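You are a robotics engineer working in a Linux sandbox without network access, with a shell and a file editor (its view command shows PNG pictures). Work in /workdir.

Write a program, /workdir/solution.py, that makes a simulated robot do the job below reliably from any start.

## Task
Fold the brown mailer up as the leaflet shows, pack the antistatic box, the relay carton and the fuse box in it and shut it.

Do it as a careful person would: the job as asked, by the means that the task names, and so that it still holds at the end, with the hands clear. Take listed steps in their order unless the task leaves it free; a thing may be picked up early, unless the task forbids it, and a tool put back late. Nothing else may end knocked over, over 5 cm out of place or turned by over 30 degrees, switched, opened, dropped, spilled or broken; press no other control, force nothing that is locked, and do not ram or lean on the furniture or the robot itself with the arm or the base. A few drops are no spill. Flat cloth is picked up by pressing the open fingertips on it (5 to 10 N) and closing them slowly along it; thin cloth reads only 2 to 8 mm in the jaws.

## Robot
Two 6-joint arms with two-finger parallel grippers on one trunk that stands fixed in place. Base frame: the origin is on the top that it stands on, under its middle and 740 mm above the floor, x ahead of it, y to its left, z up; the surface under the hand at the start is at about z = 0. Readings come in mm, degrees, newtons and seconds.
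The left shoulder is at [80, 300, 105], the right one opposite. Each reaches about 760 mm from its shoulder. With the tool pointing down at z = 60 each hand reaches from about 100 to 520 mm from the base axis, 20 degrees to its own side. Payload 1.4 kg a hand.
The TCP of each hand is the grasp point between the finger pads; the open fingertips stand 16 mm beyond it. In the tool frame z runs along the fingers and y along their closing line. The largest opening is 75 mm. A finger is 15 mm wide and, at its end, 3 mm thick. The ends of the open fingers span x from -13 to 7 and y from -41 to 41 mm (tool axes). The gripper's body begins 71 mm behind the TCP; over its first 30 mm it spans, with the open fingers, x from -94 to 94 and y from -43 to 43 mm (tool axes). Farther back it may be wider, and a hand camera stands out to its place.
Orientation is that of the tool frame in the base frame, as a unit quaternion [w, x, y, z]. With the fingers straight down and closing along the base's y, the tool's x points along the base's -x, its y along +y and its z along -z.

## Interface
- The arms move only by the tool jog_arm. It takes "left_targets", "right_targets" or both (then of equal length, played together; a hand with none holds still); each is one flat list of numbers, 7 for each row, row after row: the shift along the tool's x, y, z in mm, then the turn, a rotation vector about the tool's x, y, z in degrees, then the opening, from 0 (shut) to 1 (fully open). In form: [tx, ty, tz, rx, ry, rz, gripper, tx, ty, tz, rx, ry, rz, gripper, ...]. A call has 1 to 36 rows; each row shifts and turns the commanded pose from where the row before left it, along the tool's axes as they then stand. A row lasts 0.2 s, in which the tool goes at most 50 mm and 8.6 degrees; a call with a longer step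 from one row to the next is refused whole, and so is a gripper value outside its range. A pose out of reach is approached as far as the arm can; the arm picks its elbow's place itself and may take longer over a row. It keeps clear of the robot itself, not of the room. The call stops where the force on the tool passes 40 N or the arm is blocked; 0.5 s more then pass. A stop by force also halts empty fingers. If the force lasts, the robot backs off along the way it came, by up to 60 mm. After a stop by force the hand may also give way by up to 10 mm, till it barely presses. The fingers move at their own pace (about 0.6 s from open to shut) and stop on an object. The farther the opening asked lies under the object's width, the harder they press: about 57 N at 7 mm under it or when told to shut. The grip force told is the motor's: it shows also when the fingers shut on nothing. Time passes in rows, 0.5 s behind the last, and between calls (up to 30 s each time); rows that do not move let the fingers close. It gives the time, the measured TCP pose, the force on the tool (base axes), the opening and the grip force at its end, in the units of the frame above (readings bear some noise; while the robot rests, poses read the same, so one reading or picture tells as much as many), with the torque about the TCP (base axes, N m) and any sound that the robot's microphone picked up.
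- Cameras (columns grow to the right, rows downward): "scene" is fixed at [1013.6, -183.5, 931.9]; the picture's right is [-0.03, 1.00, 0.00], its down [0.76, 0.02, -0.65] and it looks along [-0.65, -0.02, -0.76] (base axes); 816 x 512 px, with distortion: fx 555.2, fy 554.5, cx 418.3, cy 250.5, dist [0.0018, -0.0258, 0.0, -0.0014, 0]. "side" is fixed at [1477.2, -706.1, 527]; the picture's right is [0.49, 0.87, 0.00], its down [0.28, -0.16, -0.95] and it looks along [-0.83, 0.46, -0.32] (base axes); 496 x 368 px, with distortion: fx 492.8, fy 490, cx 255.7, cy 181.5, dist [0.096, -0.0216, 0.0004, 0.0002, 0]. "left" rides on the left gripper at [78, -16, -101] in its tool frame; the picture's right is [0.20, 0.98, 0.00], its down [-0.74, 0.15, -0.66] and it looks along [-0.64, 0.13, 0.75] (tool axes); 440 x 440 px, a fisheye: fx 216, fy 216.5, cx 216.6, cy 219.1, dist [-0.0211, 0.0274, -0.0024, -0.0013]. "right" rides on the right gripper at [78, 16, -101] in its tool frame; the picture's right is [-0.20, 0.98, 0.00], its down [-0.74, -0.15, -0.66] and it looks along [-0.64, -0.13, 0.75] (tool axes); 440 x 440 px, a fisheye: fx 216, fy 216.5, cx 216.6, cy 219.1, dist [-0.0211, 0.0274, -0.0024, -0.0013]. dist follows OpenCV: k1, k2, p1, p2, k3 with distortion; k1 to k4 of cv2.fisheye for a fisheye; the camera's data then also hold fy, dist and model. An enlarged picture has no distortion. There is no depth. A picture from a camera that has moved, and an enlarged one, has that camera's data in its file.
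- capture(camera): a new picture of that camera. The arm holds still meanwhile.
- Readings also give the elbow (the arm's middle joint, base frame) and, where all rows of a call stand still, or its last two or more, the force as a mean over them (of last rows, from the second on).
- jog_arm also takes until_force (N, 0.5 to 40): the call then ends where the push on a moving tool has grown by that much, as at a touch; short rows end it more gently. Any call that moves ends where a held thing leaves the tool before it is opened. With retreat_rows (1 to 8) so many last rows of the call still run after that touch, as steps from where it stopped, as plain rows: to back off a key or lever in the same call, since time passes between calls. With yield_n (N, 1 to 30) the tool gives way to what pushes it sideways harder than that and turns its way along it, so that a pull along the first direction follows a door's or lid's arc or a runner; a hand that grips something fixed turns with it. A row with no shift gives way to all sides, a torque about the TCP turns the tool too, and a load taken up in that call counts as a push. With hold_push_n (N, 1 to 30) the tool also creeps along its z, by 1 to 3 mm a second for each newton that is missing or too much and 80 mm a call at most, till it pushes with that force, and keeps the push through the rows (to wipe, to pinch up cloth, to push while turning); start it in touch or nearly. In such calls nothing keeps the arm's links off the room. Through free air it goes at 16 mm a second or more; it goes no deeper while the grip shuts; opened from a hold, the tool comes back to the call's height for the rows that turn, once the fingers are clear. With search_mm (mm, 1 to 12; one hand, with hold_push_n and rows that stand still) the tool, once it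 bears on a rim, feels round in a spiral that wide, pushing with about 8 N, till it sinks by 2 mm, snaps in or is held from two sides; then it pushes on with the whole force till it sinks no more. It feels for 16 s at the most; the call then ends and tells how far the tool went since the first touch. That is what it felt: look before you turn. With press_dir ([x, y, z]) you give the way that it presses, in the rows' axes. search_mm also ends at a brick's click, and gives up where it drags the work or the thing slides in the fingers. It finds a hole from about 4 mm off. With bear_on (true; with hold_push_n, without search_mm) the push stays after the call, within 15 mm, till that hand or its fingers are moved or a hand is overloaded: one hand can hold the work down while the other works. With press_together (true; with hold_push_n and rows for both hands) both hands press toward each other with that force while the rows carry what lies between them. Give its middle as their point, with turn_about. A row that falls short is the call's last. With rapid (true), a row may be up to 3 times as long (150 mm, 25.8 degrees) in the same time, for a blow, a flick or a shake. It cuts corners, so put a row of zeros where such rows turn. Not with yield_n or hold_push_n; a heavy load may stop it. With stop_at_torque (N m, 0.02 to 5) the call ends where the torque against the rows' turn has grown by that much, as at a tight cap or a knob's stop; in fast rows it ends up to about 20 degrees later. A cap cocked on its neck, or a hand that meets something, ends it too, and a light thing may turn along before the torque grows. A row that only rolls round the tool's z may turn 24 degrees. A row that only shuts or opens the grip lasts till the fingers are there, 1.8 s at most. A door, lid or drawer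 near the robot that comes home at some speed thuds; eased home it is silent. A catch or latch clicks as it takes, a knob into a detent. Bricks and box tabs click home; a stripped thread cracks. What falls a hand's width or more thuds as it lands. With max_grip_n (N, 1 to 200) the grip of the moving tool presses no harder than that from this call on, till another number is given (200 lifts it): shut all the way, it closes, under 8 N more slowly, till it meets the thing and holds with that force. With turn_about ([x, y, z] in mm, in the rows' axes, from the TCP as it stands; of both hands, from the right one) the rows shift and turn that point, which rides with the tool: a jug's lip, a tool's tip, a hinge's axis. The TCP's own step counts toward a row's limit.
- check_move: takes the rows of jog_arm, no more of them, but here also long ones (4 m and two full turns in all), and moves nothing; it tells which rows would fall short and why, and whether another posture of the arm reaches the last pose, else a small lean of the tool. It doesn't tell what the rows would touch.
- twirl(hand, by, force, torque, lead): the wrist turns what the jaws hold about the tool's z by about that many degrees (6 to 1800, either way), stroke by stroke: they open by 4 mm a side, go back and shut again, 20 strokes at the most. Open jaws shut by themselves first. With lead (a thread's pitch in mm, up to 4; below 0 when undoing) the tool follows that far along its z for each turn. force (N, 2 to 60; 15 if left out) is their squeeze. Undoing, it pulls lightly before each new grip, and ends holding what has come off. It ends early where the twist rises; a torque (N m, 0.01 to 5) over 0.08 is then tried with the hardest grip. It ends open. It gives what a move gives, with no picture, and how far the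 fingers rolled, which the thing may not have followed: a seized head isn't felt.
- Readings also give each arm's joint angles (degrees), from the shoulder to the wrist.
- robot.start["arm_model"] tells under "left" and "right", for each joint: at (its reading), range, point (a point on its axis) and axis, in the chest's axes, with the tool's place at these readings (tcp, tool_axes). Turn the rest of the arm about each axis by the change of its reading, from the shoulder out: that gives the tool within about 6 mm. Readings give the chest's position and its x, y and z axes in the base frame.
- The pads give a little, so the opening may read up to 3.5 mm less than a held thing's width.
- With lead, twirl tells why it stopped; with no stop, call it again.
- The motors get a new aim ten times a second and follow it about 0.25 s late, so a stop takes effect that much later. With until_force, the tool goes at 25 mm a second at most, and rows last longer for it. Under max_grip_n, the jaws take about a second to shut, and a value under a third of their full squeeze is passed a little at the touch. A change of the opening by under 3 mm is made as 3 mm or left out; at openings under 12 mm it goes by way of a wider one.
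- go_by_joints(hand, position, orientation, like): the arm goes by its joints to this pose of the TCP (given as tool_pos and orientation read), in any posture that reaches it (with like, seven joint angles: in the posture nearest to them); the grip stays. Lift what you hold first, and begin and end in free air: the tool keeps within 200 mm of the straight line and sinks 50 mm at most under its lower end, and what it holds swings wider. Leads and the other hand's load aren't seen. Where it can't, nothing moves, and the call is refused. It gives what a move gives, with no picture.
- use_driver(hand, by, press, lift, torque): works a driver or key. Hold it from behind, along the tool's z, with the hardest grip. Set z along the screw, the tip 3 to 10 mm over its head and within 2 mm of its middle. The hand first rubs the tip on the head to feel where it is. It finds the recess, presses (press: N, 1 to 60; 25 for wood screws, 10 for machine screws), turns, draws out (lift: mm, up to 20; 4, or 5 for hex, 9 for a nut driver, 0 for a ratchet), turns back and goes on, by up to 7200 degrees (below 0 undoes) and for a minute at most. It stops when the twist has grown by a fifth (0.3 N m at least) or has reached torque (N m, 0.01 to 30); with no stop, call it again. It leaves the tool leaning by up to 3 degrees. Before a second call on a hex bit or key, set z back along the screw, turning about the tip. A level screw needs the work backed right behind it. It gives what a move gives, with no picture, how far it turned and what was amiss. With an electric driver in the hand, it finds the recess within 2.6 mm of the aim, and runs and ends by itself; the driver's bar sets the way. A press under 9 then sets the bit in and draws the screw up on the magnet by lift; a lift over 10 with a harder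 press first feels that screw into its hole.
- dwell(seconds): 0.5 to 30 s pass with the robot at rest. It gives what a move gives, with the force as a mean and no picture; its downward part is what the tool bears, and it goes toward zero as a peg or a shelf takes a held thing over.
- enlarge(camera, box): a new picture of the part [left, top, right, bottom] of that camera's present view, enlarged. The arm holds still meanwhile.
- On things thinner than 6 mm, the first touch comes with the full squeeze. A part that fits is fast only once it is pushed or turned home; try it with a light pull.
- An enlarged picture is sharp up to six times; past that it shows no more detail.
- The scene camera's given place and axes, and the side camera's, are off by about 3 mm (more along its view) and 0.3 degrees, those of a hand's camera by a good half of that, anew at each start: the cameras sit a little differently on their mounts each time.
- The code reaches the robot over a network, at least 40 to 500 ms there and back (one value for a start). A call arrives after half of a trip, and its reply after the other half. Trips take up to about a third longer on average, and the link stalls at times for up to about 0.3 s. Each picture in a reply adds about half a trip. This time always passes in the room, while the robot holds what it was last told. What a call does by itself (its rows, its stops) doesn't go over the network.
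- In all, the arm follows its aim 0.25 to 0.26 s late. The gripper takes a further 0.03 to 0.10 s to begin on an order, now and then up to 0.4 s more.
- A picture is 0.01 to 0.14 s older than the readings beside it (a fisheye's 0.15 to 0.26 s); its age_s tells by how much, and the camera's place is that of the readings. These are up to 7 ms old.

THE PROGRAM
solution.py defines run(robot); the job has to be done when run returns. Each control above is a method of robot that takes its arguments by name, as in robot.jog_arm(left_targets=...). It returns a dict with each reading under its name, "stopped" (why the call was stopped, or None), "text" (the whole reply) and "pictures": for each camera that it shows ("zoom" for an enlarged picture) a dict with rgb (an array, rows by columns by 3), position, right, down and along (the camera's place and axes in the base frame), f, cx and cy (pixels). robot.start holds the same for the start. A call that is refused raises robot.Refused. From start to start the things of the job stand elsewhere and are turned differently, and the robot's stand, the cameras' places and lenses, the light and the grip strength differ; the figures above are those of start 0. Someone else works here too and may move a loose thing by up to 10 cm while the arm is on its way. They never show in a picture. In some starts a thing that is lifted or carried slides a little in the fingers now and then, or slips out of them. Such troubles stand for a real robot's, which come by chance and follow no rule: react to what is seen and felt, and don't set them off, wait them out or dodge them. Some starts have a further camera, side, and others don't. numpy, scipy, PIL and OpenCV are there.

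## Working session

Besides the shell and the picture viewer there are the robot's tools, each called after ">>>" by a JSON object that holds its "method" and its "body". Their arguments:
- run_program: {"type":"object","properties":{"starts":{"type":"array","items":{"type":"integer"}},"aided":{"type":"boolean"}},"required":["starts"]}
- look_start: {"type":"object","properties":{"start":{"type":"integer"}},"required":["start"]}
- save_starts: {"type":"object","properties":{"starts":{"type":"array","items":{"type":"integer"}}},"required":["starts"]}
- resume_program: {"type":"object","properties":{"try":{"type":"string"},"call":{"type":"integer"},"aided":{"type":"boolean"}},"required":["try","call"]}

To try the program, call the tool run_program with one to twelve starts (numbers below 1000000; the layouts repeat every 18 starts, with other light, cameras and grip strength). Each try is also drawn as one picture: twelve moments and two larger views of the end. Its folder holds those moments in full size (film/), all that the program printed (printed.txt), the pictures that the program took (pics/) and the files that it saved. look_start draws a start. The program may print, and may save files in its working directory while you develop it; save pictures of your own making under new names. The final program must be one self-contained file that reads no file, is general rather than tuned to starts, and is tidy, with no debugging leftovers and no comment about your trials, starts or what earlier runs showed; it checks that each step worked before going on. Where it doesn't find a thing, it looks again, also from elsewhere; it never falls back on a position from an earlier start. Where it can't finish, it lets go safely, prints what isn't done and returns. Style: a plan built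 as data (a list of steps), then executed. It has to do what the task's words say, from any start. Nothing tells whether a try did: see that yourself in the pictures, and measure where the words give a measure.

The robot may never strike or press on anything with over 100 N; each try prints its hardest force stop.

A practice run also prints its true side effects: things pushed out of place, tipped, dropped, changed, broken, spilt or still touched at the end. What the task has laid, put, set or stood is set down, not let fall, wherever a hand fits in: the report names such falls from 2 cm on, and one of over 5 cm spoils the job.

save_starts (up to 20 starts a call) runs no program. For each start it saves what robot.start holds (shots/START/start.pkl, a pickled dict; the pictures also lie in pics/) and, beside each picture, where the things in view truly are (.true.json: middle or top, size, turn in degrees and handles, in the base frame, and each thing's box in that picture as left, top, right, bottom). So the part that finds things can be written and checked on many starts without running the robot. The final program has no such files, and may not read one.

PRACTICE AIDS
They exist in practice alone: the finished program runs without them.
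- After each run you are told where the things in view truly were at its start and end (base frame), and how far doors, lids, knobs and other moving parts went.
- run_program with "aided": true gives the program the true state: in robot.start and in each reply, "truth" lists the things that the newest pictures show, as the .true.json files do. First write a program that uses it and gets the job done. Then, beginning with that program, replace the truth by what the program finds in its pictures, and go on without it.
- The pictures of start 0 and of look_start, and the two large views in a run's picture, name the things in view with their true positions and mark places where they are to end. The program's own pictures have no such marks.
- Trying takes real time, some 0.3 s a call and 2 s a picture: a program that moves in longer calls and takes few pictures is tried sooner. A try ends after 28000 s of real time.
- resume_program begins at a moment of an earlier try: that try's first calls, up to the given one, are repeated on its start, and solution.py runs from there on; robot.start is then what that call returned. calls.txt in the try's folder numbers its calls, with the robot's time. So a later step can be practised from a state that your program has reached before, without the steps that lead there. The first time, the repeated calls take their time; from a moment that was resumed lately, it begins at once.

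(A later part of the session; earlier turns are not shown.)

```bash
cd /workdir && cat dev/t85.py; for d in runs/073_start* runs/072_start*; do echo "== $d"; grep -v "head pan" $d/out.txt | grep -B6 -A2 -E "^   \. again" | grep -E "look|again|reseat|over 81" | cut -c1-170; done 2>&1 | head -150
```

```text
import re,glob,sys
for f in sorted(glob.glob('/workdir/runs/06[5-9]_start*/out.txt')+glob.glob('/workdir/runs/07[0-9]_start*/out.txt')):
    t=open(f).read()
    for m in re.finditer(r'#(12|17) stand.*?\n(.*?)#(13|18) roll.*?\n(.*?)\n look(.*?)\n',t,re.S):
        st,ro,lk=m[2],m[4],m[5]
        o=re.findall(r'look.*O([+-])=(\d+)\[(\d+)\] I[+-]=(-?\d+)\[(-?\d+)\]',st)
        if not o: continue
        k=re.escape(o[-1][0]); r95=re.findall(r'raise 95 c\d+ .\((.*?)\)(.*)',st)[-1]
        g=lambda tag:(re.search(tag+r' c\d+ .*?F[-\d.,]+/([-\d.]+),[-\d.]+,([-\d.]+)',ro) or (0,0,0))
        p=lambda tag:f'{float(g(tag)[1]):.0f},{float(g(tag)[2]):.0f}'
        top=re.search(f' t{k}=\\d+\\[(\\d+)',lk); inn=re.search(f' I{k}=\\d+\\[(\\d+)',lk)
        print(f[14:17],f[23:25],m[3],'r95',r95[0],*re.findall(f'O{k}=\\d+',r95[1]),'outer',o[-1][2],'in',o[-1][4],'|',p('again'),p('over 81'),p('over 76'),p('over 69'),'| I',inn and inn[1],'clicks',ro.count('click'),'tops',ro.count('. top'),'ease',ro.count('over 76')-1)
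== runs/073_start100
 look20 0.86 t=600 M=(364,34,91) moved(0.7,-0.2,0.0) err(0.1,-1.5,0.2) O-=40[39] I-=17[16] BE-=96[89]
   . again c365 r(108,-3,70) e(6,3,-0) o32.3 g0 F115.0,-2.7,56.0/100.1,-3.6,84.7 N16/8 F=89 O-=90 BE-=91 FE-=90 t-=14 I-=28 (-0.1,1.5,-0.2)
   . over 81 c366 r(107,-4,69) e(1,2,0) o32.3 g0 F117.5,-3.5,56.7/95.7,-3.7,80.6 N16/6 F=89 O-=90 BE-=91 FE-=90 t-=32 I-=31 (-0.1,1.5,-0.2)
 look25 0.85 t=802 M=(365,38,91) moved(-0.5,-0.1,-0.1) err(-1.5,-1.7,0.2) O+=40[39] I+=16[17]
   . again c482 l(110,-4,68) e(8,2,-2) o31.4 g0 F117.4,-3.9,54.7/102.1,-4.8,82.1 N8/20 O+=90 FE+=90 t+=14 t-=80 I+=27 I-=99 (1.5,1.7,-0.2)
   . over 81 c483 l(110,-5,68) e(3,1,-0) o31.7 g0 F120.9,-4.7,56.6/99.1,-5.0,79.6 N9/19 O+=90 FE+=90 t+=25 t-=80 I+=31 I-=99 (1.5,1.7,-0.2)
== runs/073_start101
 look16 0.82 t=520 M=(368,-38,89) moved(-1.1,-0.3,0.0) err(-1.5,-1.6,0.0) O+=43[43] I+=2[1]
   . again c298 l(110,-5,68) e(9,1,-3) o31.7 g0 F117.5,-4.6,53.7/102.3,-5.8,81.4 N8/14 FE+=96 F=89 O+=91 t+=19 I+=7 T=0 (0.5,0.6,-0.0)
   . over 81 c299 l(110,-6,67) e(3,0,-1) o31.9 g0 F121.1,-5.3,55.6/98.9,-5.9,78.6 N10/15 FE+=96 F=89 O+=91 t+=38 I+=7 T=0 (0.5,0.6,-0.0)
 look21 0.87 t=724 M=(372,-41,89) moved(0.2,0.1,-0.0) err(-0.0,-3.0,-0.0) O-=37[36] I-=16[17]
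   . again c419 r(107,-8,72) e(6,-2,2) o31.9 g0 F114.6,-7.8,58.2/99.7,-8.2,86.5 N19/4 I-=25 t-=9 BE-=90 O-=90 W-=0 FE-=90 t+=80 I+=99 B=88 L=-17 (0.1,2.0,0.0)
   . reseat c420 r(107,-7,72) e(5,-1,1) o31.9 g0 F114.1,-7.3,57.7/99.3,-7.7,86.0 N19/6 I-=26 t-=10 BE-=90 O-=90 W-=0 FE-=90 t+=80 I+=99 B=88 L=-17 (0.1,2.0,0.0)
   . over 81 c421 r(107,-9,71) e(2,-3,3) o32.0 g1 F117.5,-8.5,59.0/95.7,-8.6,82.5 N19/7 I-=34 t-=18 BE-=90 O-=90 W-=0 FE-=90 t+=80 I+=99 B=88 L=-17 (0.1,2.0,0.0)
== runs/073_start102
 look17 0.85 t=584 M=(366,34,91) moved(0.7,0.4,-0.0) err(0.4,-1.5,0.2) O-=40[39] I-=15[15]
   . again c325 r(110,-4,70) e(9,2,-1) o31.9 g0 F117.8,-3.8,55.5/102.7,-4.9,83.6 N16/8 F=89 FE-=94 O-=90 t-=14 I-=25 W+=0 T=0 (-0.4,2.5,0.8)
   . over 81 c326 r(111,-5,69) e(3,1,1) o32.2 g0 F121.8,-4.8,57.5/99.8,-5.3,80.9 N14/8 F=89 FE-=95 O-=91 t-=25 I-=28 W+=0 T=0 (-0.4,2.5,0.8)
 look22 0.83 t=800 M=(366,36,91) moved(-1.4,-0.4,-0.2) err(-0.5,-2.4,0.1) O+=37[35] I+=15[17]
   . again c444 l(108,-9,70) e(6,-3,-1) o32.5 g0 F115.5,-8.9,55.5/99.8,-9.4,83.9 N7/18 FE+=90 O+=90 t-=80 t+=14 I-=99 I+=30 W+=0 T=0 (0.5,2.4,-0.1)
   . over 81 c445 l(107,-10,68) e(2,-4,-0) o32.5 g0 F118.1,-9.7,56.3/95.7,-9.6,79.9 N7/18 FE+=90 O+=90 t-=80 t+=32 I-=99 I+=33 W+=0 T=0 (0.5,2.4,-0.1)
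== runs/073_start103
 look15 0.79 t=474 M=(368,-35,90) moved(-0.7,-0.9,-0.1) err(-1.1,-2.6,0.5) O+=41[41] I+=2[1]
   . again c278 l(107,-4,73) e(6,2,2) o32.0 g0 F114.6,-3.4,58.6/99.8,-4.0,86.9 N6/14 F=88 FE+=91 O+=90 t+=20 I+=10 T=0 (1.1,1.6,-0.5)
   . reseat c279 l(107,-3,73) e(6,3,2) o32.0 g0 F114.3,-2.9,58.9/99.5,-3.4,87.2 N6/15 F=88 FE+=90 O+=90 t+=20 I+=9 T=0 (1.1,1.6,-0.5)
   . reseat c280 l(109,-3,70) e(7,3,3) o32.0 g0 F116.7,-3.2,55.3/101.9,-3.7,83.7 N7/15 F=88 FE+=91 O+=90 t+=20 I+=7 T=0 (1.1,1.6,-0.5)
 look20 0.88 t=661 M=(369,-39,90) moved(0.3,0.4,0.0) err(-0.0,-2.4,0.2) O-=37[36] I-=18[17]
   . again c381 r(108,-8,73) e(7,-2,2) o32.0 g0 F115.5,-7.5,58.4/100.5,-7.9,86.7 N20/5 FE-=90 I-=26 BE-=90 t-=10 O-=90 t+=81 I+=99 L=-21 T=0 W+=5 (0.0,2.4,-0.2)
   . reseat c382 r(108,-7,71) e(7,-1,1) o32.0 g0 F115.7,-7.2,57.3/100.7,-7.5,85.6 N20/7 FE-=90 I-=26 BE-=90 t-=11 O-=90 t+=81 I+=99 L=-21 T=0 W+=5 (0.0,2.4,-0.2)
   . over 81 c383 r(108,-8,71) e(2,-2,3) o32.2 g1 F118.7,-8.4,58.9/97.1,-8.2,82.8 N21/7 FE-=90 I-=33 BE-=90 t-=20 O-=90 t+=81 I+=99 L=-21 T=0 W+=5 (0.0,2.4,-0.2)
== runs/073_start104
 look17 0.84 t=524 M=(368,36,90) moved(0.7,0.1,-0.0) err(0.4,-1.3,-0.1) O-=39[39] I-=16[15]
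   . again c306 r(110,-7,69) e(9,-1,-2) o31.3 g0 F117.4,-6.9,55.4/102.7,-7.6,83.0 N15/8 F=89 FE-=95 O-=91 t-=14 I-=24 (-0.4,1.3,0.1)
   . over 81 c307 r(112,-7,69) e(4,-1,1) o31.5 g0 F122.4,-7.2,57.7/100.8,-7.5,80.6 N15/10 F=89 FE-=95 O-=91 t-=24 I-=27 (0.6,1.2,0.1)
 look22 0.87 t=708 M=(369,36,90) moved(-1.3,0.0,0.1) err(-1.9,-0.7,0.6) O+=37[37] I+=19[18]
   . again c417 l(108,-6,70) e(7,-0,-1) o31.7 g0 F115.6,-6.2,56.1/100.7,-6.6,84.1 N6/18 FE+=90 O+=90 t+=13 I+=28 BE+=90 t-=80 I-=99 (1.9,0.7,-0.6)
   . over 81 c418 l(108,-7,69) e(2,-1,1) o31.9 g0 F118.4,-6.5,57.3/96.8,-6.6,80.7 N8/19 FE+=90 O+=90 t+=25 I+=33 BE+=90 t-=80 I-=99 (1.9,0.7,-0.6)
== runs/073_start79
 look19 0.84 t=568 M=(364,33,90) moved(0.9,-0.5,0.0) err(-0.5,-1.8,0.5) O-=36[36] I-=16[15]
   . again c331 r(107,-6,71) e(5,0,1) o31.6 g0 F114.0,-5.7,57.3/99.3,-6.2,85.3 N16/5 F=88 FE-=90 O-=90 t-=11 I-=23 (-1.5,0.7,0.5)
   . over 81 c332 r(106,-6,70) e(1,0,2) o31.7 g0 F116.7,-5.6,58.3/95.1,-5.7,81.6 N17/8 F=88 FE-=90 O-=90 t-=27 I-=29 (-1.5,0.7,0.5)
 look24 0.80 t=755 M=(364,35,90) moved(0.3,1.0,-0.1) err(-1.4,-0.2,0.5) O+=38[37] I+=14[17]
   . again c438 l(106,-7,70) e(5,-1,-0) o31.7 g0 F113.2,-6.8,56.3/98.4,-7.1,84.3 N6/20 FE+=90 O+=90 t+=9 I+=24 BE+=90 T=0 (1.4,0.2,-0.5)
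   . over 81 c439 l(105,-8,69) e(1,-2,0) o31.9 g0 F115.5,-7.9,56.9/93.9,-7.9,80.4 N6/20 FE+=90 O+=90 t+=20 I+=33 BE+=90 T=0 (1.4,0.2,-0.5)
== runs/073_start94
== runs/073_start95
 look18 0.81 t=575 M=(362,-36,89) moved(-1.3,0.4,-0.1) err(-1.6,0.4,0.6) O+=42[42] I+=2[1]
   . again c329 l(106,-3,71) e(4,3,-0) o32.2 g0 F113.2,-2.9,56.5/98.0,-3.9,84.9 N7/14 T=0 F=89 FE+=93 O+=90 t+=26 I+=10 (1.5,2.6,-0.6)
   . over 81 c330 l(103,-4,67) e(-0,2,-1) o32.5 g0 F114.5,-3.8,55.3/92.0,-3.9,78.7 N6/13 T=0 F=89 FE+=93 O+=90 t+=53 I+=9 (0.5,2.6,-0.6)
 look23 0.90 t=766 M=(363,-39,90) moved(0.4,0.3,0.0) err(0.4,-1.2,-0.2) O-=40[39] I-=17[17]
   . again c431 r(107,-7,70) e(6,-1,-0) o32.0 g0 F115.1,-7.1,56.2/99.9,-7.6,84.4 N20/6 BE-=90 t-=12 I-=27 W-=0 O-=90 FE-=90 t+=80 I+=99 (-0.4,1.2,0.2)
   . over 81 c432 r(107,-7,69) e(2,-1,1) o32.5 g1 F118.5,-7.4,57.6/96.2,-7.5,81.3 N18/7 BE-=90 t-=27 I-=32 W-=0 O-=90 FE-=90 t+=80 I+=99 (-0.4,1.2,0.2)
== runs/073_start96
 look18 0.85 t=552 M=(371,39,91) moved(0.4,0.3,-0.1) err(0.2,-1.5,0.1) O-=37[38] I-=17[15]
   . again c324 r(109,-8,72) e(7,-2,1) o32.1 g0 F116.1,-7.6,57.8/101.0,-8.1,86.2 N14/5 F=89 FE-=90 I-=24 O-=90 t-=11 (-1.3,0.5,0.9)
   . over 81 c325 r(108,-9,70) e(2,-3,2) o32.3 g0 F119.3,-9.1,58.0/97.5,-9.1,81.8 N15/8 F=89 FE-=90 I-=32 O-=90 t-=20 (-1.3,0.5,0.9)
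 look23 0.83 t=746 M=(374,41,91) moved(-0.1,0.3,-0.0) err(-0.9,-2.2,0.1) O+=39[38] I+=16[17]
   . again c436 l(110,-9,70) e(8,-3,-0) o32.1 g0 F117.2,-8.9,56.1/101.9,-9.6,84.4 N8/16 FE+=90 O+=90 t+=12 I+=25 I-=99 BE+=90 t-=80 (0.9,2.2,-0.1)
   . over 81 c437 l(111,-10,71) e(4,-4,2) o32.3 g0 F122.1,-9.8,58.8/100.0,-10.0,82.3 N8/15 FE+=90 O+=90 t+=19 I+=31 I-=99 BE+=90 t-=80 (0.9,2.2,-0.1)
== runs/073_start97
 look17 0.79 t=603 M=(367,32,90) moved(0.8,-0.5,0.1) err(-0.2,-1.9,0.8) O-=35[34] I-=16[15]
   . again c332 r(100,-8,89) e(-1,-2,19) o31.8 g2 F106.9,-8.4,74.9/93.4,-8.4,103.7 N15/6 F=88 FE-=90 O-=90 t-=-12 I-=-25 (-0.8,1.9,0.2)
   . reseat c333 r(100,-7,83) e(-1,-1,12) o31.8 g1 F107.3,-7.5,69.0/93.1,-7.5,97.4 N15/4 F=88 FE-=90 O-=89 t-=-14 I-=-24 (-0.8,1.9,0.2)
   . reseat c334 r(101,-7,83) e(-1,-1,16) o31.8 g1 F107.8,-6.6,68.4/94.0,-6.7,97.1 N15/5 F=88 FE-=90 O-=88 t-=-13 I-=-26 (-0.8,1.9,0.2)
 look18 0.79 t=688 M=(366,35,89) moved(2.7,0.7,-0.4) err(0.5,-2.2,0.3) F=89[88] B=83[83] O-=22[22] I-=33[36]
   . again c382 r(93,-7,89) e(-8,-1,18) o31.4 g0 F99.6,-6.5,74.7/87.4,-6.8,103.6 N14/5 FE-=91 O-=90 t-=46 I-=47 (0.5,1.3,-0.3)
   . reseat c383 r(97,-6,75) e(-4,0,4) o31.8 g1 F103.9,-5.4,60.3/89.9,-6.3,88.9 N15/4 FE-=90 O-=90 t-=32 I-=46 (0.5,1.3,-0.3)
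   . reseat c384 r(97,-6,70) e(-5,0,3) o31.8 g1 F103.8,-5.0,55.5/89.9,-6.0,84.1 N15/5 FE-=90 O-=90 t-=32 I-=46 (0.5,1.3,-0.3)
 look19 0.86 t=770 M=(368,39,89) moved(4.7,-1.2,-0.2) err(-0.8,-1.6,0.2) F=91[89] B=85[85] O-=50[50] t-=41[33] I-=59[67]
   . again c426 r(96,-6,74) e(-5,0,3) o31.8 g0 F103.3,-5.1,59.2/89.4,-6.0,87.8 N15/4 FE-=90 O-=90 t-=33 I-=67 BE-=90 (0.9,1.6,-0.2)
   . reseat c427 r(96,-5,73) e(-5,1,2) o31.8 g0 F103.2,-4.5,58.3/89.4,-5.5,86.9 N14/4 FE-=90 O-=90 t-=33 I-=67 (0.9,1.6,-0.2)
   . reseat c428 r(96,-5,69) e(-6,1,2) o31.8 g0 F103.2,-4.3,54.7/89.5,-5.2,83.4 N15/3 FE-=90 O-=90 t-=33 I-=66 (0.9,1.6,-0.2)
 look20 0.85 t=851 M=(368,45,89) moved(5.7,-0.3,-0.1) err(-0.2,-1.1,0.1) F=90[89] B=85[85] O-=51[51] t-=41[33] I-=63[71] FE-=80[86]
   . again c470 r(97,-5,73) e(-4,1,3) o31.8 g1 F104.3,-4.2,59.0/90.5,-5.3,87.6 N14/6 FE-=91 O-=90 t-=33 I-=71 BE-=90 (0.2,1.1,-0.1)
   . reseat c471 r(98,-5,73) e(-4,1,2) o31.8 g0 F104.4,-4.5,58.6/90.6,-5.5,87.2 N14/3 FE-=90 O-=90 t-=33 I-=71 BE-=90 (0.2,1.1,-0.1)
   . reseat c472 r(97,-6,69) e(-5,-0,3) o31.8 g1 F104.0,-5.6,55.1/90.3,-6.6,83.8 N15/4 FE-=90 O-=90 t-=33 I-=71 BE-=90 (0.2,1.1,-0.1)
== runs/073_start98
 look15 0.83 t=521 M=(366,-37,90) moved(-0.6,0.2,0.0) err(-1.2,-1.9,0.1) O+=42[42] I+=2[1]
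   . again c269 l(111,-4,68) e(10,2,-2) o32.3 g0 F118.7,-3.0,54.1/103.6,-4.1,82.6 N9/15 F=88 FE+=100 O+=91 t+=18 I+=8 (0.2,2.9,-0.1)
   . over 81 c270 l(112,-4,68) e(3,2,0) o32.7 g0 F123.2,-3.8,56.4/101.0,-4.3,80.4 N8/15 F=88 FE+=101 O+=91 t+=33 I+=8 (0.2,2.9,-0.1)
 look20 0.88 t=725 M=(368,-41,90) moved(-0.0,-0.8,0.1) err(-0.4,-3.7,-0.1) O-=39[38] I-=18[17]
   . again c375 r(106,-8,73) e(5,-2,3) o31.9 g0 F113.4,-8.1,59.2/98.5,-8.2,87.4 N21/5 FE-=90 BE-=90 I-=27 t-=10 O-=90 L=-20 t+=81 I+=99 W+=6 (0.4,3.7,0.1)
   . reseat c376 r(106,-8,73) e(5,-2,2) o31.9 g0 F113.4,-7.7,58.8/98.5,-7.9,87.0 N20/6 FE-=90 BE-=90 I-=27 t-=11 O-=90 L=-20 t+=81 I+=99 W+=6 (0.4,3.7,0.1)
   . reseat c377 r(108,-8,70) e(7,-2,3) o31.9 g0 F115.9,-7.4,55.7/101.1,-7.8,83.9 N21/7 FE-=90 BE-=90 I-=25 t-=11 O-=90 L=-20 t+=81 I+=99 W+=6 (0.4,3.7,0.1)
== runs/073_start99
 look18 0.84 t=653 M=(354,-37,96) moved(-1.4,-1.2,-0.0) err(-1.5,-2.3,-0.0) O+=42[42] I+=2[1]
   . again c329 l(109,-4,69) e(8,2,-2) o31.5 g0 F116.5,-3.4,54.8/101.7,-4.1,82.6 N9/15 FE+=106 F=89 O+=91 t+=23 I+=8 BE+=94 (-0.3,4.5,0.0)
   . over 81 c330 l(110,-4,68) e(3,2,-0) o31.9 g0 F120.6,-4.0,56.5/98.8,-4.3,79.8 N7/15 FE+=106 F=89 O+=91 t+=39 I+=8 BE+=94 (-0.3,4.5,0.0)
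 look23 0.85 t=864 M=(353,-42,96) moved(0.6,0.2,0.0) err(0.4,-1.2,-0.4) O-=37[35] I-=16[17]
   . again c436 r(106,-6,73) e(5,0,2) o31.9 g0 F113.8,-5.6,58.8/98.9,-6.1,87.0 N19/8 I-=26 t-=11 O-=90 t+=80 I+=99 FE-=90 (-0.4,1.2,0.4)
   . reseat c437 r(107,-5,73) e(6,1,2) o31.9 g0 F114.6,-5.2,58.8/99.9,-5.8,87.2 N19/5 I-=25 t-=9 O-=90 t+=80 I+=99 FE-=90 (-0.4,1.2,0.4)
   . reseat c438 r(109,-6,70) e(7,-0,3) o31.9 g0 F116.7,-5.8,56.0/101.8,-6.4,84.2 N19/6 I-=23 t-=9 O-=90 t+=80 I+=99 FE-=90 (-0.4,1.2,0.4)
== runs/072_start79
 look18 0.85 t=565 M=(362,31,89) moved(0.8,0.2,0.0) err(-1.2,-1.7,-0.7) O-=36[36] I-=17[15]
   . again c332 r(99,-5,78) e(-2,1,7) o32.2 g0 F106.2,-5.3,63.1/92.0,-5.3,92.0 N17/3 F=88 FE-=90 O-=90 t-=4 I-=38 (0.3,-0.3,0.7)
   . over 81 c333 r(96,-5,68) e(-2,1,-0) o32.2 g0 F106.5,-5.5,56.3/84.6,-5.4,79.9 N16/6 F=88 FE-=90 O-=90 t-=15 I-=66 (0.3,-0.3,0.7)
 look19 0.83 t=626 M=(364,31,89) moved(-0.1,-2.0,0.2) err(-1.4,-1.7,-0.5) F=90[89] B=85[85] O-=51[51] t-=44[34] I-=65[75]
   . again c369 r(102,-4,68) e(1,2,-3) o32.0 g0 F109.9,-4.3,54.0/94.7,-4.7,82.2 N14/3 O-=83 t-=34 I-=75 (1.4,-0.3,0.5)
   . over 81 c370 r(102,-3,56) e(2,3,-12) o32.0 g0 F113.0,-3.5,45.0/90.5,-3.4,67.7 N14/4 O-=78 t-=38 I-=82 (1.4,-0.3,0.5)
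 look20 0.83 t=691 M=(365,32,89) moved(0.4,-1.5,-0.3) err(-1.0,-2.2,-0.8) F=90[88] B=86[86] O-=50[49] t-=43[34] I-=66[75] FE-=79[86]
   . again c408 r(103,-6,73) e(2,0,2) o32.2 g0 F110.4,-5.6,58.5/95.3,-5.8,87.0 N15/5 FE-=89 O-=84 t-=34 I-=75 (1.1,-0.7,0.8)
   . over 81 c409 r(102,-4,57) e(2,2,-12) o32.2 g0 F113.9,-3.9,45.3/91.1,-3.6,68.0 N14/3 FE-=89 O-=78 t-=38 I-=81 (1.1,-0.7,0.8)
 look21 0.83 t=756 M=(367,32,88) moved(0.5,-2.1,-0.2) err(-1.6,-2.4,-0.0) F=90[88] B=85[85] O-=52[51] t-=41[34] I-=68[75]
   . again c443 r(103,-5,71) e(2,1,0) o31.9 g0 F111.0,-4.7,56.8/96.0,-4.9,84.9 N16/2 FE-=89 O-=82 t-=34 I-=75 T=0 (0.7,0.3,0.0)
   . over 81 c444 r(103,-3,56) e(2,3,-12) o32.0 g0 F114.0,-2.7,45.0/91.5,-2.6,67.7 N16/2 FE-=88 O-=77 t-=38 I-=81 T=0 (0.7,0.3,0.0)
== runs/072_start82
 look17 0.84 t=542 M=(361,35,90) moved(1.9,0.5,0.2) err(-0.2,-0.7,-0.4) O-=36[36] I-=18[15]
   . again c317 r(107,-5,73) e(6,1,2) o31.9 g0 F114.4,-5.3,58.5/99.6,-5.5,86.7 N15/7 F=89 O-=90 FE-=90 t-=13 I-=26 (0.2,1.7,0.4)
   . over 81 c318 r(105,-5,71) e(0,1,2) o31.9 g1 F116.2,-5.5,58.9/94.5,-5.3,82.4 N14/6 F=89 O-=90 FE-=90 t-=31 I-=31 (0.2,1.7,0.4)
 look22 0.84 t=724 M=(362,38,90) moved(-0.5,0.5,0.0) err(-2.0,-0.8,-0.4) O+=38[37] I+=16[16]
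   . again c425 l(108,-7,71) e(7,-1,1) o31.9 g0 F115.8,-7.1,57.3/100.7,-7.4,85.4 N5/20 O+=90 BE+=90 FE+=90 t+=11 I+=26 (2.0,0.8,0.4)
   . over 81 c426 l(107,-7,70) e(1,-1,1) o31.9 g0 F117.9,-7.5,57.8/96.3,-7.4,81.2 N7/20 O+=90 BE+=90 FE+=90 t+=24 I+=33 (2.0,0.8,0.4)
== runs/072_start83
 look16 0.83 t=604 M=(369,-38,89) moved(-0.7,-0.5,0.0) err(-0.8,-2.7,0.0) O+=43[42] I+=1[1]
   . again c299 l(109,-6,70) e(8,-0,-0) o31.7 g0 F116.3,-5.9,56.4/101.4,-6.5,84.4 N7/15 FE+=90 F=88 O+=90 t+=17 I+=9 (0.8,2.7,-0.0)
   . over 81 c300 l(108,-6,69) e(2,-0,1) o31.9 g0 F119.0,-6.2,57.4/97.1,-6.5,80.6 N7/15 FE+=91 F=88 O+=90 t+=37 I+=9 (0.8,2.7,-0.0)
 look21 0.85 t=829 M=(372,-41,89) moved(0.6,-0.1,0.1) err(0.7,-4.0,-0.0) O-=38[38] I-=19[18]
   . again c410 r(107,-7,72) e(5,-1,1) o32.0 g0 F114.3,-6.6,57.7/99.1,-7.0,85.9 N19/7 I-=27 t-=11 BE-=90 O-=90 FE-=90 t+=80 I+=99 L=-18 (-0.7,4.0,0.0)
   . over 81 c411 r(105,-8,70) e(1,-2,2) o32.2 g1 F116.3,-7.5,58.6/94.3,-7.6,82.1 N19/10 I-=34 t-=25 BE-=90 O-=90 FE-=90 t+=80 I+=99 L=-18 (-0.7,4.0,0.0)
== runs/072_start84
 look18 0.81 t=567 M=(362,35,91) moved(0.5,0.3,0.0) err(0.6,-1.0,-0.5) O-=39[40] I-=18[16]
   . again c326 r(108,-5,70) e(7,1,-0) o32.0 g0 F115.7,-4.6,56.3/100.7,-5.7,84.5 N17/6 F=88 FE-=93 O-=90 t-=14 I-=29 (-1.5,4.0,0.5)
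   . over 81 c327 r(107,-6,68) e(1,-0,0) o32.2 g1 F118.4,-6.1,56.6/96.3,-6.2,80.0 N17/6 F=88 FE-=93 O-=90 t-=30 I-=32 (-1.5,4.0,0.5)
 look23 0.88 t=764 M=(360,35,90) moved(-0.4,-0.3,-0.0) err(-0.8,-1.7,-0.1) O+=40[39] I+=15[17] BE+=83[89]
   . again c440 l(108,-7,72) e(7,-1,1) o32.2 g0 F116.0,-7.1,57.4/100.6,-7.7,85.6 N7/18 FE+=90 O+=90 t-=80 t+=14 I-=99 I+=30 BE+=90 (0.8,1.7,0.1)
   . over 81 c441 l(107,-7,70) e(2,-1,2) o32.2 g0 F118.4,-7.5,58.2/96.3,-7.5,81.6 N8/18 FE+=90 O+=90 t-=80 t+=30 I-=99 I+=33 BE+=90 (0.8,1.7,0.1)
== runs/072_start86
 look17 0.82 t=534 M=(368,32,89) moved(0.3,0.1,0.1) err(0.8,-1.7,0.7) O-=39[39] I-=14[15]
   . again c327 r(108,-6,69) e(7,-0,-1) o31.4 g0 F115.5,-5.9,55.4/101.1,-6.8,83.2 N15/7 F=89 FE-=93 O-=90 t-=15 I-=26 (-0.8,0.8,0.3)
   . over 81 c328 r(108,-7,68) e(2,-1,-0) o31.7 g0 F119.2,-6.5,56.4/97.5,-6.9,79.5 N15/8 F=89 FE-=95 O-=90 t-=31 I-=28 (-0.8,0.8,0.3)
 look22 0.83 t=718 M=(369,34,90) moved(-0.1,-0.2,0.0) err(-1.6,-0.7,-0.1) O+=39[38] I+=15[18]
   . again c433 l(109,-9,69) e(8,-3,-1) o32.2 g0 F116.8,-9.2,55.1/101.4,-9.2,83.4 N8/19 FE+=90 O+=90 t+=12 I+=27 BE+=90 t-=80 I-=99 (1.6,0.7,0.1)
   . over 81 c434 l(110,-9,70) e(3,-3,2) o32.4 g1 F121.0,-9.3,58.1/98.8,-9.2,81.7 N7/19 FE+=90 O+=90 t+=21 I+=32 BE+=90 t-=80 I-=99 (1.6,0.7,0.1)
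== runs/072_start87
 look18 0.85 t=572 M=(370,37,91) moved(0.7,0.1,0.0) err(1.3,-0.8,0.0) O-=38[38] I-=16[16]
   . again c343 r(107,-8,72) e(6,-2,2) o31.5 g0 F114.6,-7.4,58.5/100.0,-7.9,86.4 N14/5 F=89 FE-=90 O-=90 t-=11 BE-=90 I-=25 (-1.3,1.8,-0.0)
   . over 81 c344 r(108,-8,72) e(3,-2,4) o31.5 g1 F118.7,-7.8,60.2/97.3,-7.9,83.3 N15/7 F=89 FE-=90 O-=90 t-=18 BE-=90 I-=32 (-1.3,1.8,-0.0)
 look23 0.85 t=753 M=(370,40,90) moved(-0.8,-0.1,-0.0) err(-0.8,-0.5,-0.4) O+=37[36] I+=17[17]
   . again c449 l(106,-8,72) e(5,-2,1) o32.5 g0 F114.0,-8.0,57.3/98.7,-8.1,86.0 N5/18 FE+=90 O+=90 t+=9 I+=24 BE+=90 t-=80 I-=99 L=-15 (0.8,0.5,0.4)
   . over 81 c450 l(105,-9,70) e(1,-3,2) o32.5 g0 F116.3,-8.6,58.3/94.2,-8.5,82.1 N7/18 FE+=90 O+=90 t+=19 I+=34 BE+=90 t-=80 I-=99 L=-15 (0.8,0.5,0.4)
== runs/072_start88
 look18 0.83 t=534 M=(362,34,90) moved(0.5,-0.2,-0.1) err(0.6,-1.0,-0.1) O-=39[38] I-=15[15]
   . again c323 r(109,-6,70) e(7,0,-1) o31.9 g0 F116.2,-5.7,55.9/101.3,-6.3,84.1 N15/7 F=89 FE-=92 O-=90 t-=13 I-=24 T=0 (-0.6,1.0,1.1)
   . over 81 c324 r(110,-6,70) e(4,0,2) o31.9 g0 F121.3,-5.7,58.6/99.6,-5.8,82.0 N15/8 F=89 FE-=92 O-=90 t-=21 I-=29 T=0 (-0.6,1.0,1.1)
 look23 0.83 t=720 M=(363,33,90) moved(-0.0,0.1,0.0) err(-0.8,-0.7,0.1) O+=38[37] I+=15[17]
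   . again c432 l(107,-7,73) e(5,-1,2) o31.9 g0 F114.3,-6.5,59.0/99.2,-6.6,87.1 N4/19 FE+=90 O+=90 t+=10 I+=27 BE+=90 t-=81 I-=99 T=0 (0.8,0.7,-0.1)
   . over 81 c433 l(105,-7,71) e(1,-1,3) o32.3 g0 F116.4,-7.2,59.2/94.4,-6.7,82.9 N5/20 FE+=90 O+=90 t+=22 I+=35 BE+=90 t-=81 I-=99 T=0 (0.8,0.7,-0.1)
== runs/072_start89
 look17 0.83 t=558 M=(367,36,91) moved(0.9,0.4,-0.0) err(0.6,-0.2,-0.0) O-=38[38] I-=17[15]
```

```bash
cd /workdir && cat src/core.py
```

```text
import re
from functools import partial
from itertools import product
import numpy as np, cv2
from scipy.spatial.transform import Rotation
from scipy.optimize import least_squares
from scipy.ndimage import gaussian_filter1d

HANDS = ("left", "right")
UP = np.array([0.0, 0.0, 1.0])
TIP = np.array([1.5, 0.0, 16.0])             # end of the shut fingers, tool axes
JOINTS = [0, 1, 3, 4, 5, 6]                  # the readings that belong to real joints
STIFFNESS = np.array([80, 80, 80, 10, 10, 10.0])       # N m / rad
STICTION = np.array([0.16, 0.17, 0.25, 0.24, 0.22, 0.18])   # degrees that a joint trails
MARGIN = np.array([[2, 56, 20, 2, 9, 2.0], [2, 2, 2, 2, 9, 2.0]])     # degrees kept from the joints' ends
TRUNK = [(0 * UP, 70 * UP, 55), (0 * UP, 700 * UP, 25)]


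def sin(a): return np.sin(np.radians(a))
def cos(a): return np.cos(np.radians(a))
def unit(v): return np.asarray(v, float) / np.linalg.norm(v)
def wrap(a): return (a + 180) % 360 - 180
def rot(v): return cv2.Rodrigues(np.radians(np.asarray(v, float)))[0]
def rotvec(R): return np.degrees(Rotation.from_matrix(R).as_rotvec())
def apply(T, P): return np.asarray(P, float) @ T[:3, :3].T + T[:3, 3]
def inv(T): return pose(-T[:3, :3].T @ T[:3, 3], T[:3, :3].T)
def place(x, y, yaw): return pose((x, y, 0), rot([0, 0, yaw]))
def bearing(v): return np.degrees(np.arctan2(v[1], v[0]))
def heading(T): return bearing(T[:3, 0])


def pose(p=(0, 0, 0), R=None):
    T = np.eye(4)
    T[:3, 3] = p
    if R is not None:
        T[:3, :3] = R
    return T


def blend(A, B, s):
    turn = rotvec(A[:3, :3].T @ B[:3, :3])
    return pose(A[:3, 3] + s * (B[:3, 3] - A[:3, 3]), A[:3, :3] @ rot(s * turn))


def axes(z, x):
    z = unit(z)
    x = unit(np.asarray(x, float) - np.dot(x, z) * z)
    return np.c_[x, np.cross(z, x), z]


def lean(toward, tilt, camera):
    """Tool axes: fingers down, camera at azimuth `camera`, then the wrist tilted to azimuth `toward`."""
    return rot(np.array([-sin(toward), cos(toward), 0]) * tilt) @ axes(-UP, (cos(camera), sin(camera), 0))


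def at(p, R, tip=TIP):
    """The tool pose with axes R that puts the tool's point `tip` at p."""
    return pose(np.asarray(p, float) - R @ tip, R)


def to_segment(points, a, b):
    """Distances of points from the segment a-b."""
    share = np.clip((points - a) @ (b - a) / ((b - a) @ (b - a) + 1e-9), 0, 1)
    return np.linalg.norm(points - a - share[..., None] * (b - a), axis=-1)


class Failed(Exception):
    """A step did not work."""


class Way:
    """A point of a path: true tool pose, opening (mm), and a force to be put on the point `tip`."""

    def __init__(self, T=None, grip=None, force=None, tip=TIP, straight=True):
        self.T, self.grip, self.force, self.tip, self.straight = T, grip, force, tip, straight


class Arm:
    def __init__(self, name, model, reading):
        self.name = name
        self.zero = np.array(model["at"])[JOINTS]
        self.limits = np.array(model["range"], float)[JOINTS]
        self.points = np.array(model["point"])[JOINTS] + [0, 0, 105]
        self.axes = np.array([unit(a) for a in np.array(model["axis"])[JOINTS]])
        u, _, v = np.linalg.svd(np.array(model["tool_axes"]).T)
        self.tool = pose(np.array(model["tcp"]) + [0, 0, 105], u @ v)
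        self.offset = np.zeros(6)            # true joint angles less the readings
        self.trim = np.zeros(6)
        self.read(reading)
        self.grip = min(75.0, self.opening)
        self.restart()
        self.adrift = False

    def read(self, r):
        w, x, y, z = r[self.name + "_orientation"]
        self.measured = pose(r[self.name + "_tool_pos"], Rotation.from_quat([x, y, z, w]).as_matrix())
        self.q = np.array(r[self.name + "_joint angles"])[JOINTS]
        self.opening = r[self.name + "_opening"]
        self.squeeze = r[self.name + "_finger_force"]

    def restart(self):
        """The robot has dropped its aim and goes on from where it stands."""
        self.command, self.adrift = self.measured, True
        self.goal, self.bend, self.drag = self.q + self.offset, np.zeros(6), np.zeros(6)

    def recover(self):
        """At rest in free air: after a stop, learn from where the arm stands what the robot now aims at."""
        if self.adrift:
            self.command = self.fk(self.q + self.drag) @ inv(self.fk(self.q)) @ self.measured
            self.trim, self.adrift = np.zeros(6), False

    def correct(self, offset):
        self.goal, self.offset = self.goal - self.offset + offset, offset

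    def chain(self, q):
        R, t, points, turn_axes = np.eye(3), np.zeros(3), [], []
        for p, a, angle in zip(self.points, self.axes, q - self.zero):
            points.append(R @ p + t)
            turn_axes.append(R @ a)
            Q = rot(a * angle)
            t, R = t + R @ (p - Q @ p), R @ Q
        return pose(t, R) @ self.tool, np.array(points), np.array(turn_axes)

    def fk(self, q):
        return self.chain(q)[0]

    def ik(self, T, q=None, tip=TIP):
        """True joint angles for pose T; at a joint's end the tip's place goes before the tool's turn."""
        low, high = self.limits[:, 0] + self.offset + MARGIN[0], self.limits[:, 1] + self.offset - MARGIN[1]
        q = np.clip(self.goal if q is None else q, low, high)
        for _ in range(60):
            F, P, A = self.chain(q)
            x = apply(F, tip)
            error = np.r_[apply(T, tip) - x, 40 * np.radians(rotvec(T[:3, :3] @ F[:3, :3].T))]
            J = np.vstack([np.cross(A, x - P).T, 40 * A.T])
            for _ in range(2):
                step = np.degrees(np.linalg.solve(J.T @ J + 4 * np.eye(6), J.T @ error))
                held = ((q <= low) & (step < 0)) | ((q >= high) & (step > 0))
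                if not held.any():
                    break
                J[:, held] = 0
            q = np.clip(q + step * min(1, 20 / (np.abs(step).max() + 1e-9)), low, high)
            if np.abs(step).max() < 0.005:
                break
        return q

    def links(self, q):
        """The arm as capsules (end, end, radius): foot, upper arm, then forearm, wrist and gripper."""
        T, P, A = self.chain(q)
        side = 18 if self.name == "right" else -18
        gripper = [((-44, 0, -95), (-44, 0, -150), 33), ((-78, -48, -78), (-78, 48, -78), 20), ((-10, -48, -78), (-10, 48, -78), 20),
                   ((86, side, -110), (-15, 0, -135), 18), ((86, side, -102), (86, side, -116), 22)]
        return [(P[0] * (1, 1, 0), P[0] * (1, 1, 0) + 110 * UP, 52), (P[1], P[2], 36), (P[2], P[3], 42),
                (P[4] - 55 * A[4], P[4] + 35 * A[4], 36)] + [(apply(T, a), apply(T, b), r) for a, b, r in gripper]

    def clearance(self, q):
        """How far (mm) wrist and gripper keep from the arm's own foot and upper arm and from the trunk."""
        links = self.links(q)
        points = np.array([(a, (a + b) / 2, b) for a, b, _ in links[3:]])
        radii = np.array([[r] for _, _, r in links[3:]])
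        return min((to_segment(points, a, b) - radii - r).min() for a, b, r in links[:2] + TRUNK)

    def miss(self, q, T):
        """How far joint angles q leave the tool from pose T, in millimetres and degrees together."""
        D = inv(T) @ self.fk(q)
        return np.linalg.norm(apply(D, TIP) - TIP) + np.linalg.norm(rotvec(D[:3, :3]))

    def posture(self, T, tip=TIP):
        """Joint angles for pose T, found without regard to where the arm is."""
        turn, sense = bearing(T[:3, 3] - self.points[0]), self.axes[0, 2]
        camera = T[:3, 0] - T[2, 0] * (T[:3, 2] - UP) / (T[2, 2] - 1 - 1e-6)
        return self.ik(T, np.array([sense * turn, 15, 70, 60, 90, sense * wrap(180 + turn - bearing(camera))]), tip)

    def solve(self, T, clear=22):
        """Joint angles that reach T clear of the robot itself; None if there are none."""
        q = self.posture(T)
        return q if self.miss(q, T) < 1.5 and self.clearance(q) > clear else None

    def true(self):
        return self.fk(self.q + self.offset) @ inv(self.fk(self.q)) @ self.measured

    def tip(self, tip=TIP):
        return apply(self.true(), tip)

    def yielding(self, q, force, tip):
        """How far the soft joints give when the point `tip` presses with `force`."""
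        if force is None:
            return np.zeros(6)
        T, P, A = self.chain(q)
        return np.degrees(np.cross(A, apply(T, tip) - P) @ np.asarray(force, float) / 1000 / STIFFNESS)

    def pull(self, gain, limit):
        """Trim the aim by a share of what the joints lag."""
        self.trim = np.clip(self.trim + gain * (self.goal - self.offset - self.q), -limit, limit)

    def aim(self):
        """What the arm was last told: true joint angles, their give under the force wanted, and the opening."""
        return self.goal, self.bend, self.grip

    def leg(self, aim, way):
        """The stretch from `aim` to `way`: a function of 0..1 that gives aims."""
        first, start, grip = aim
        knots, end = [first], start
        if way.T is not None and way.straight:
            shift, A = pose(way.tip), self.fk(first)
            count = int(max(np.linalg.norm(way.T[:3, 3] - A[:3, 3]) / 25, np.linalg.norm(rotvec(A[:3, :3].T @ way.T[:3, :3])) / 12)) + 1
            for i in range(1, count + 1):
                knots.append(self.ik(blend(A @ shift, way.T @ shift, i / count) @ inv(shift), knots[-1], way.tip))
        elif way.T is not None:
            last = min((self.ik(way.T, first, way.tip), self.posture(way.T, way.tip)), key=lambda q: self.miss(q, way.T))
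            heights = [apply(self.fk(q), TIP)[2] for q in (first, last)]
            for s in np.linspace(0, 1, 7)[1:]:
                q = first + s * (last - first)
                sag = np.interp(s, (0, 1), heights) - apply(self.fk(q), TIP)[2]
                knots.append(self.ik(pose(sag * UP) @ self.fk(q), q) if sag > 1 else q)
        if way.T is not None or way.force is not None:
            end = self.yielding(knots[-1], way.force, way.tip)
        places, grip = np.linspace(0, 1, len(knots)), grip if way.grip is None else way.grip
        return lambda s: (np.array([np.interp(s, places, joint) for joint in np.transpose(knots)]), start + s * (end - start), grip)

    def row(self, q, bend, grip):
        """The jog row that takes the arm on to the true joint angles q, allowing for give and friction."""
        self.drag = np.clip(self.drag + 0.5 * (q - self.goal), -STICTION, STICTION)
        self.goal, self.bend, self.grip = q, bend, grip
        target = q + bend + self.drag + self.trim - self.offset
        target = self.fk(np.clip(target, self.limits[:, 0] + 0.5, self.limits[:, 1] - 0.5))
        step = inv(self.command) @ target
        step = blend(np.eye(4), step, 1 / max(1, np.linalg.norm(step[:3, 3]) / 49, np.linalg.norm(rotvec(step[:3, :3])) / 8.5))
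        self.command = self.command @ step
        return [*step[:3, 3], *rotvec(step[:3, :3]), grip / 75]


class Rig:
    """Moves the two arms through true poses."""

    def __init__(self, robot):
        self.robot, self.heard = robot, ""
        self.arm = {h: Arm(h, robot.start["arm_model"][h], robot.start) for h in HANDS}

    def move(self, speed=200, turn=36, still=0, squeeze=None, **paths):
        """Lead each named hand along its list of Ways, both in step, then wait `still` rows.

        The move is taken up again where card has sprung out of the fingers, and more gently where a press was too hard."""
        aims = self.aims(paths, speed, turn, still)
        for _ in range(6):
            stopped, aims = self.play(aims, squeeze)
            if not stopped:
                return
            hard = [h for h in HANDS if re.search(rf"\({h} hand\): the (force|arm was blocked)", stopped) and np.abs(aims[h][0][1]).max() > 2.5]
            if not hard and "left the tool" not in stopped:
                break
            for h, arm in self.arm.items():
                rest = [(q, bend * (0.75 if h in hard else 1), grip) for q, bend, grip in aims[h]]
                q, bend, grip = rest[0]
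                aims[h] = [(arm.goal + s * (q - arm.goal), s * bend, grip) for s in (0.2, 0.4, 0.6, 0.8)] + rest
        raise Failed("the arm stopped: " + stopped)

    def aims(self, paths, speed, turn, still):
        """For each hand, its aims at every row of the move."""
        aims, marks = {h: [self.arm[h].aim()] for h in paths}, np.linspace(0, 1, 25)
        for i in range(max(map(len, paths.values()))):
            legs = {h: self.arm[h].leg(aims[h][-1], path[i] if i < len(path) else Way()) for h, path in paths.items()}
            time = np.full(24, 1e-3)
            for h, leg in legs.items():
                angles = [sum(leg(s)[:2]) for s in marks]
                poses = [self.arm[h].fk(q) for q in angles]
                steps = [inv(A) @ B for A, B in zip(poses, poses[1:])]
                time = np.max([time, [np.linalg.norm(D[:3, 3]) / speed for D in steps],
                               [np.linalg.norm(rotvec(D[:3, :3])) / turn for D in steps],
                               np.abs(np.diff(angles, axis=0)).max(1) / 70], axis=0)
            time = np.r_[0, np.cumsum(time)]
            for s in np.interp(np.linspace(0, time[-1], int(np.ceil(time[-1] / 0.19)) + 1)[1:], time, marks):
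                for h, leg in legs.items():
                    aims[h].append(leg(s))
        return {h: each[1:] + each[-1:] * still for h, each in aims.items()}

    def play(self, aims, squeeze):
        """Send the aims as rows. Returns why the robot stopped, if it did, and both hands' aims from there on."""
        count = max(map(len, aims.values()))
        for first in range(0, count, 36):
            before = {h: (self.arm[h].command, *self.arm[h].aim()) for h in aims}
            options = {h + "_targets": [float(x) for aim in each[first:first + 36] for x in self.arm[h].row(*aim)] for h, each in aims.items()}
            if squeeze is not None:
                options["max_grip_n"] = squeeze
            try:
                reply = self.robot.jog_arm(**options)
            except self.robot.Refused as refusal:
                for h, state in before.items():
                    self.arm[h].command, self.arm[h].goal, self.arm[h].bend, self.arm[h].grip = state
                raise Failed(f"the move was refused: {refusal}")
            for arm in self.arm.values():
                arm.read(reply)
            self.heard += reply["text"].partition("heard:")[2].partition("\n")[0]
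            if reply["stopped"]:
                row = re.search(r"row (\d+)", reply["stopped"])
                done = min(first + (int(row[1]) - 1 if row else 0), count - 1)
                rest = {h: aims.get(h, [arm.aim()] * count)[done:] for h, arm in self.arm.items()}
                for arm in self.arm.values():
                    arm.restart()
                return reply["stopped"], rest
            for h, short in re.findall(r"(left|right) hand out of reach.*?short by (\d+)", reply["text"]):
                self.arm[h].adrift = True
                if int(short) > 8:
                    raise Failed(f"the {h} hand can't reach")
        return None, {}

    def settle(self, *hands, within=1.2):
        """In free air: trim the aim until the hands stand where they should."""
        for h in hands:
            self.arm[h].recover()
        for _ in range(3):
            off = [h for h in hands if np.linalg.norm(self.arm[h].tip() - apply(self.arm[h].fk(self.arm[h].goal), TIP)) > within]
            if not off:
                return
            for h in off:
                self.arm[h].pull(0.8, 1)
            self.move(still=1, **{h: [Way()] for h in off})
```

```bash
cd /workdir && grep -l "head pan" runs/07*/out.txt; sed -n 320,336p runs/073_start97/calls.txt | cut -c1-400; ls runs/073_start97 | head -80; ls runs/073_start97/film
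```

```text
runs/072_start84/out.txt
runs/073_start97/out.txt
320 603.3 s capture
321 603.5 s capture
322 603.9 s enlarge
323 604.2 s enlarge
324 610.4 s jog_arm
325 611.5 s jog_arm
326 612.7 s jog_arm
327 614.2 s jog_arm
328 615.3 s jog_arm
329 617.6 s jog_arm
330 620.1 s jog_arm
331 622.9 s jog_arm
332 626.0 s jog_arm
333 631.0 s jog_arm
334 635.6 s jog_arm
335 637.1 s jog_arm
336 638.2 s jog_arm
calls.txt
film
film.png
look01.pkl
look02.pkl
look03.pkl
look04.pkl
look05.pkl
look06.pkl
look07.pkl
look08.pkl
look09.pkl
look10.pkl
look11.pkl
look12.pkl
look13.pkl
look14.pkl
look15.pkl
look16.pkl
look17.pkl
look18.pkl
look19.pkl
look20.pkl
look21.pkl
out.txt
pics
printed.txt
solution.py
step00.pkl
step01.pkl
step02.pkl
step03.pkl
step04.pkl
step05.pkl
step06.pkl
step07.pkl
step08.pkl
step09.pkl
step10.pkl
step11.pkl
step12.pkl
step13.pkl
00_0s.png
01_31s.png
02_73s.png
03_112s.png
04_157s.png
05_189s.png
06_315s.png
07_443s.png
08_548s.png
09_644s.png
10_797s.png
11_934s.png
```

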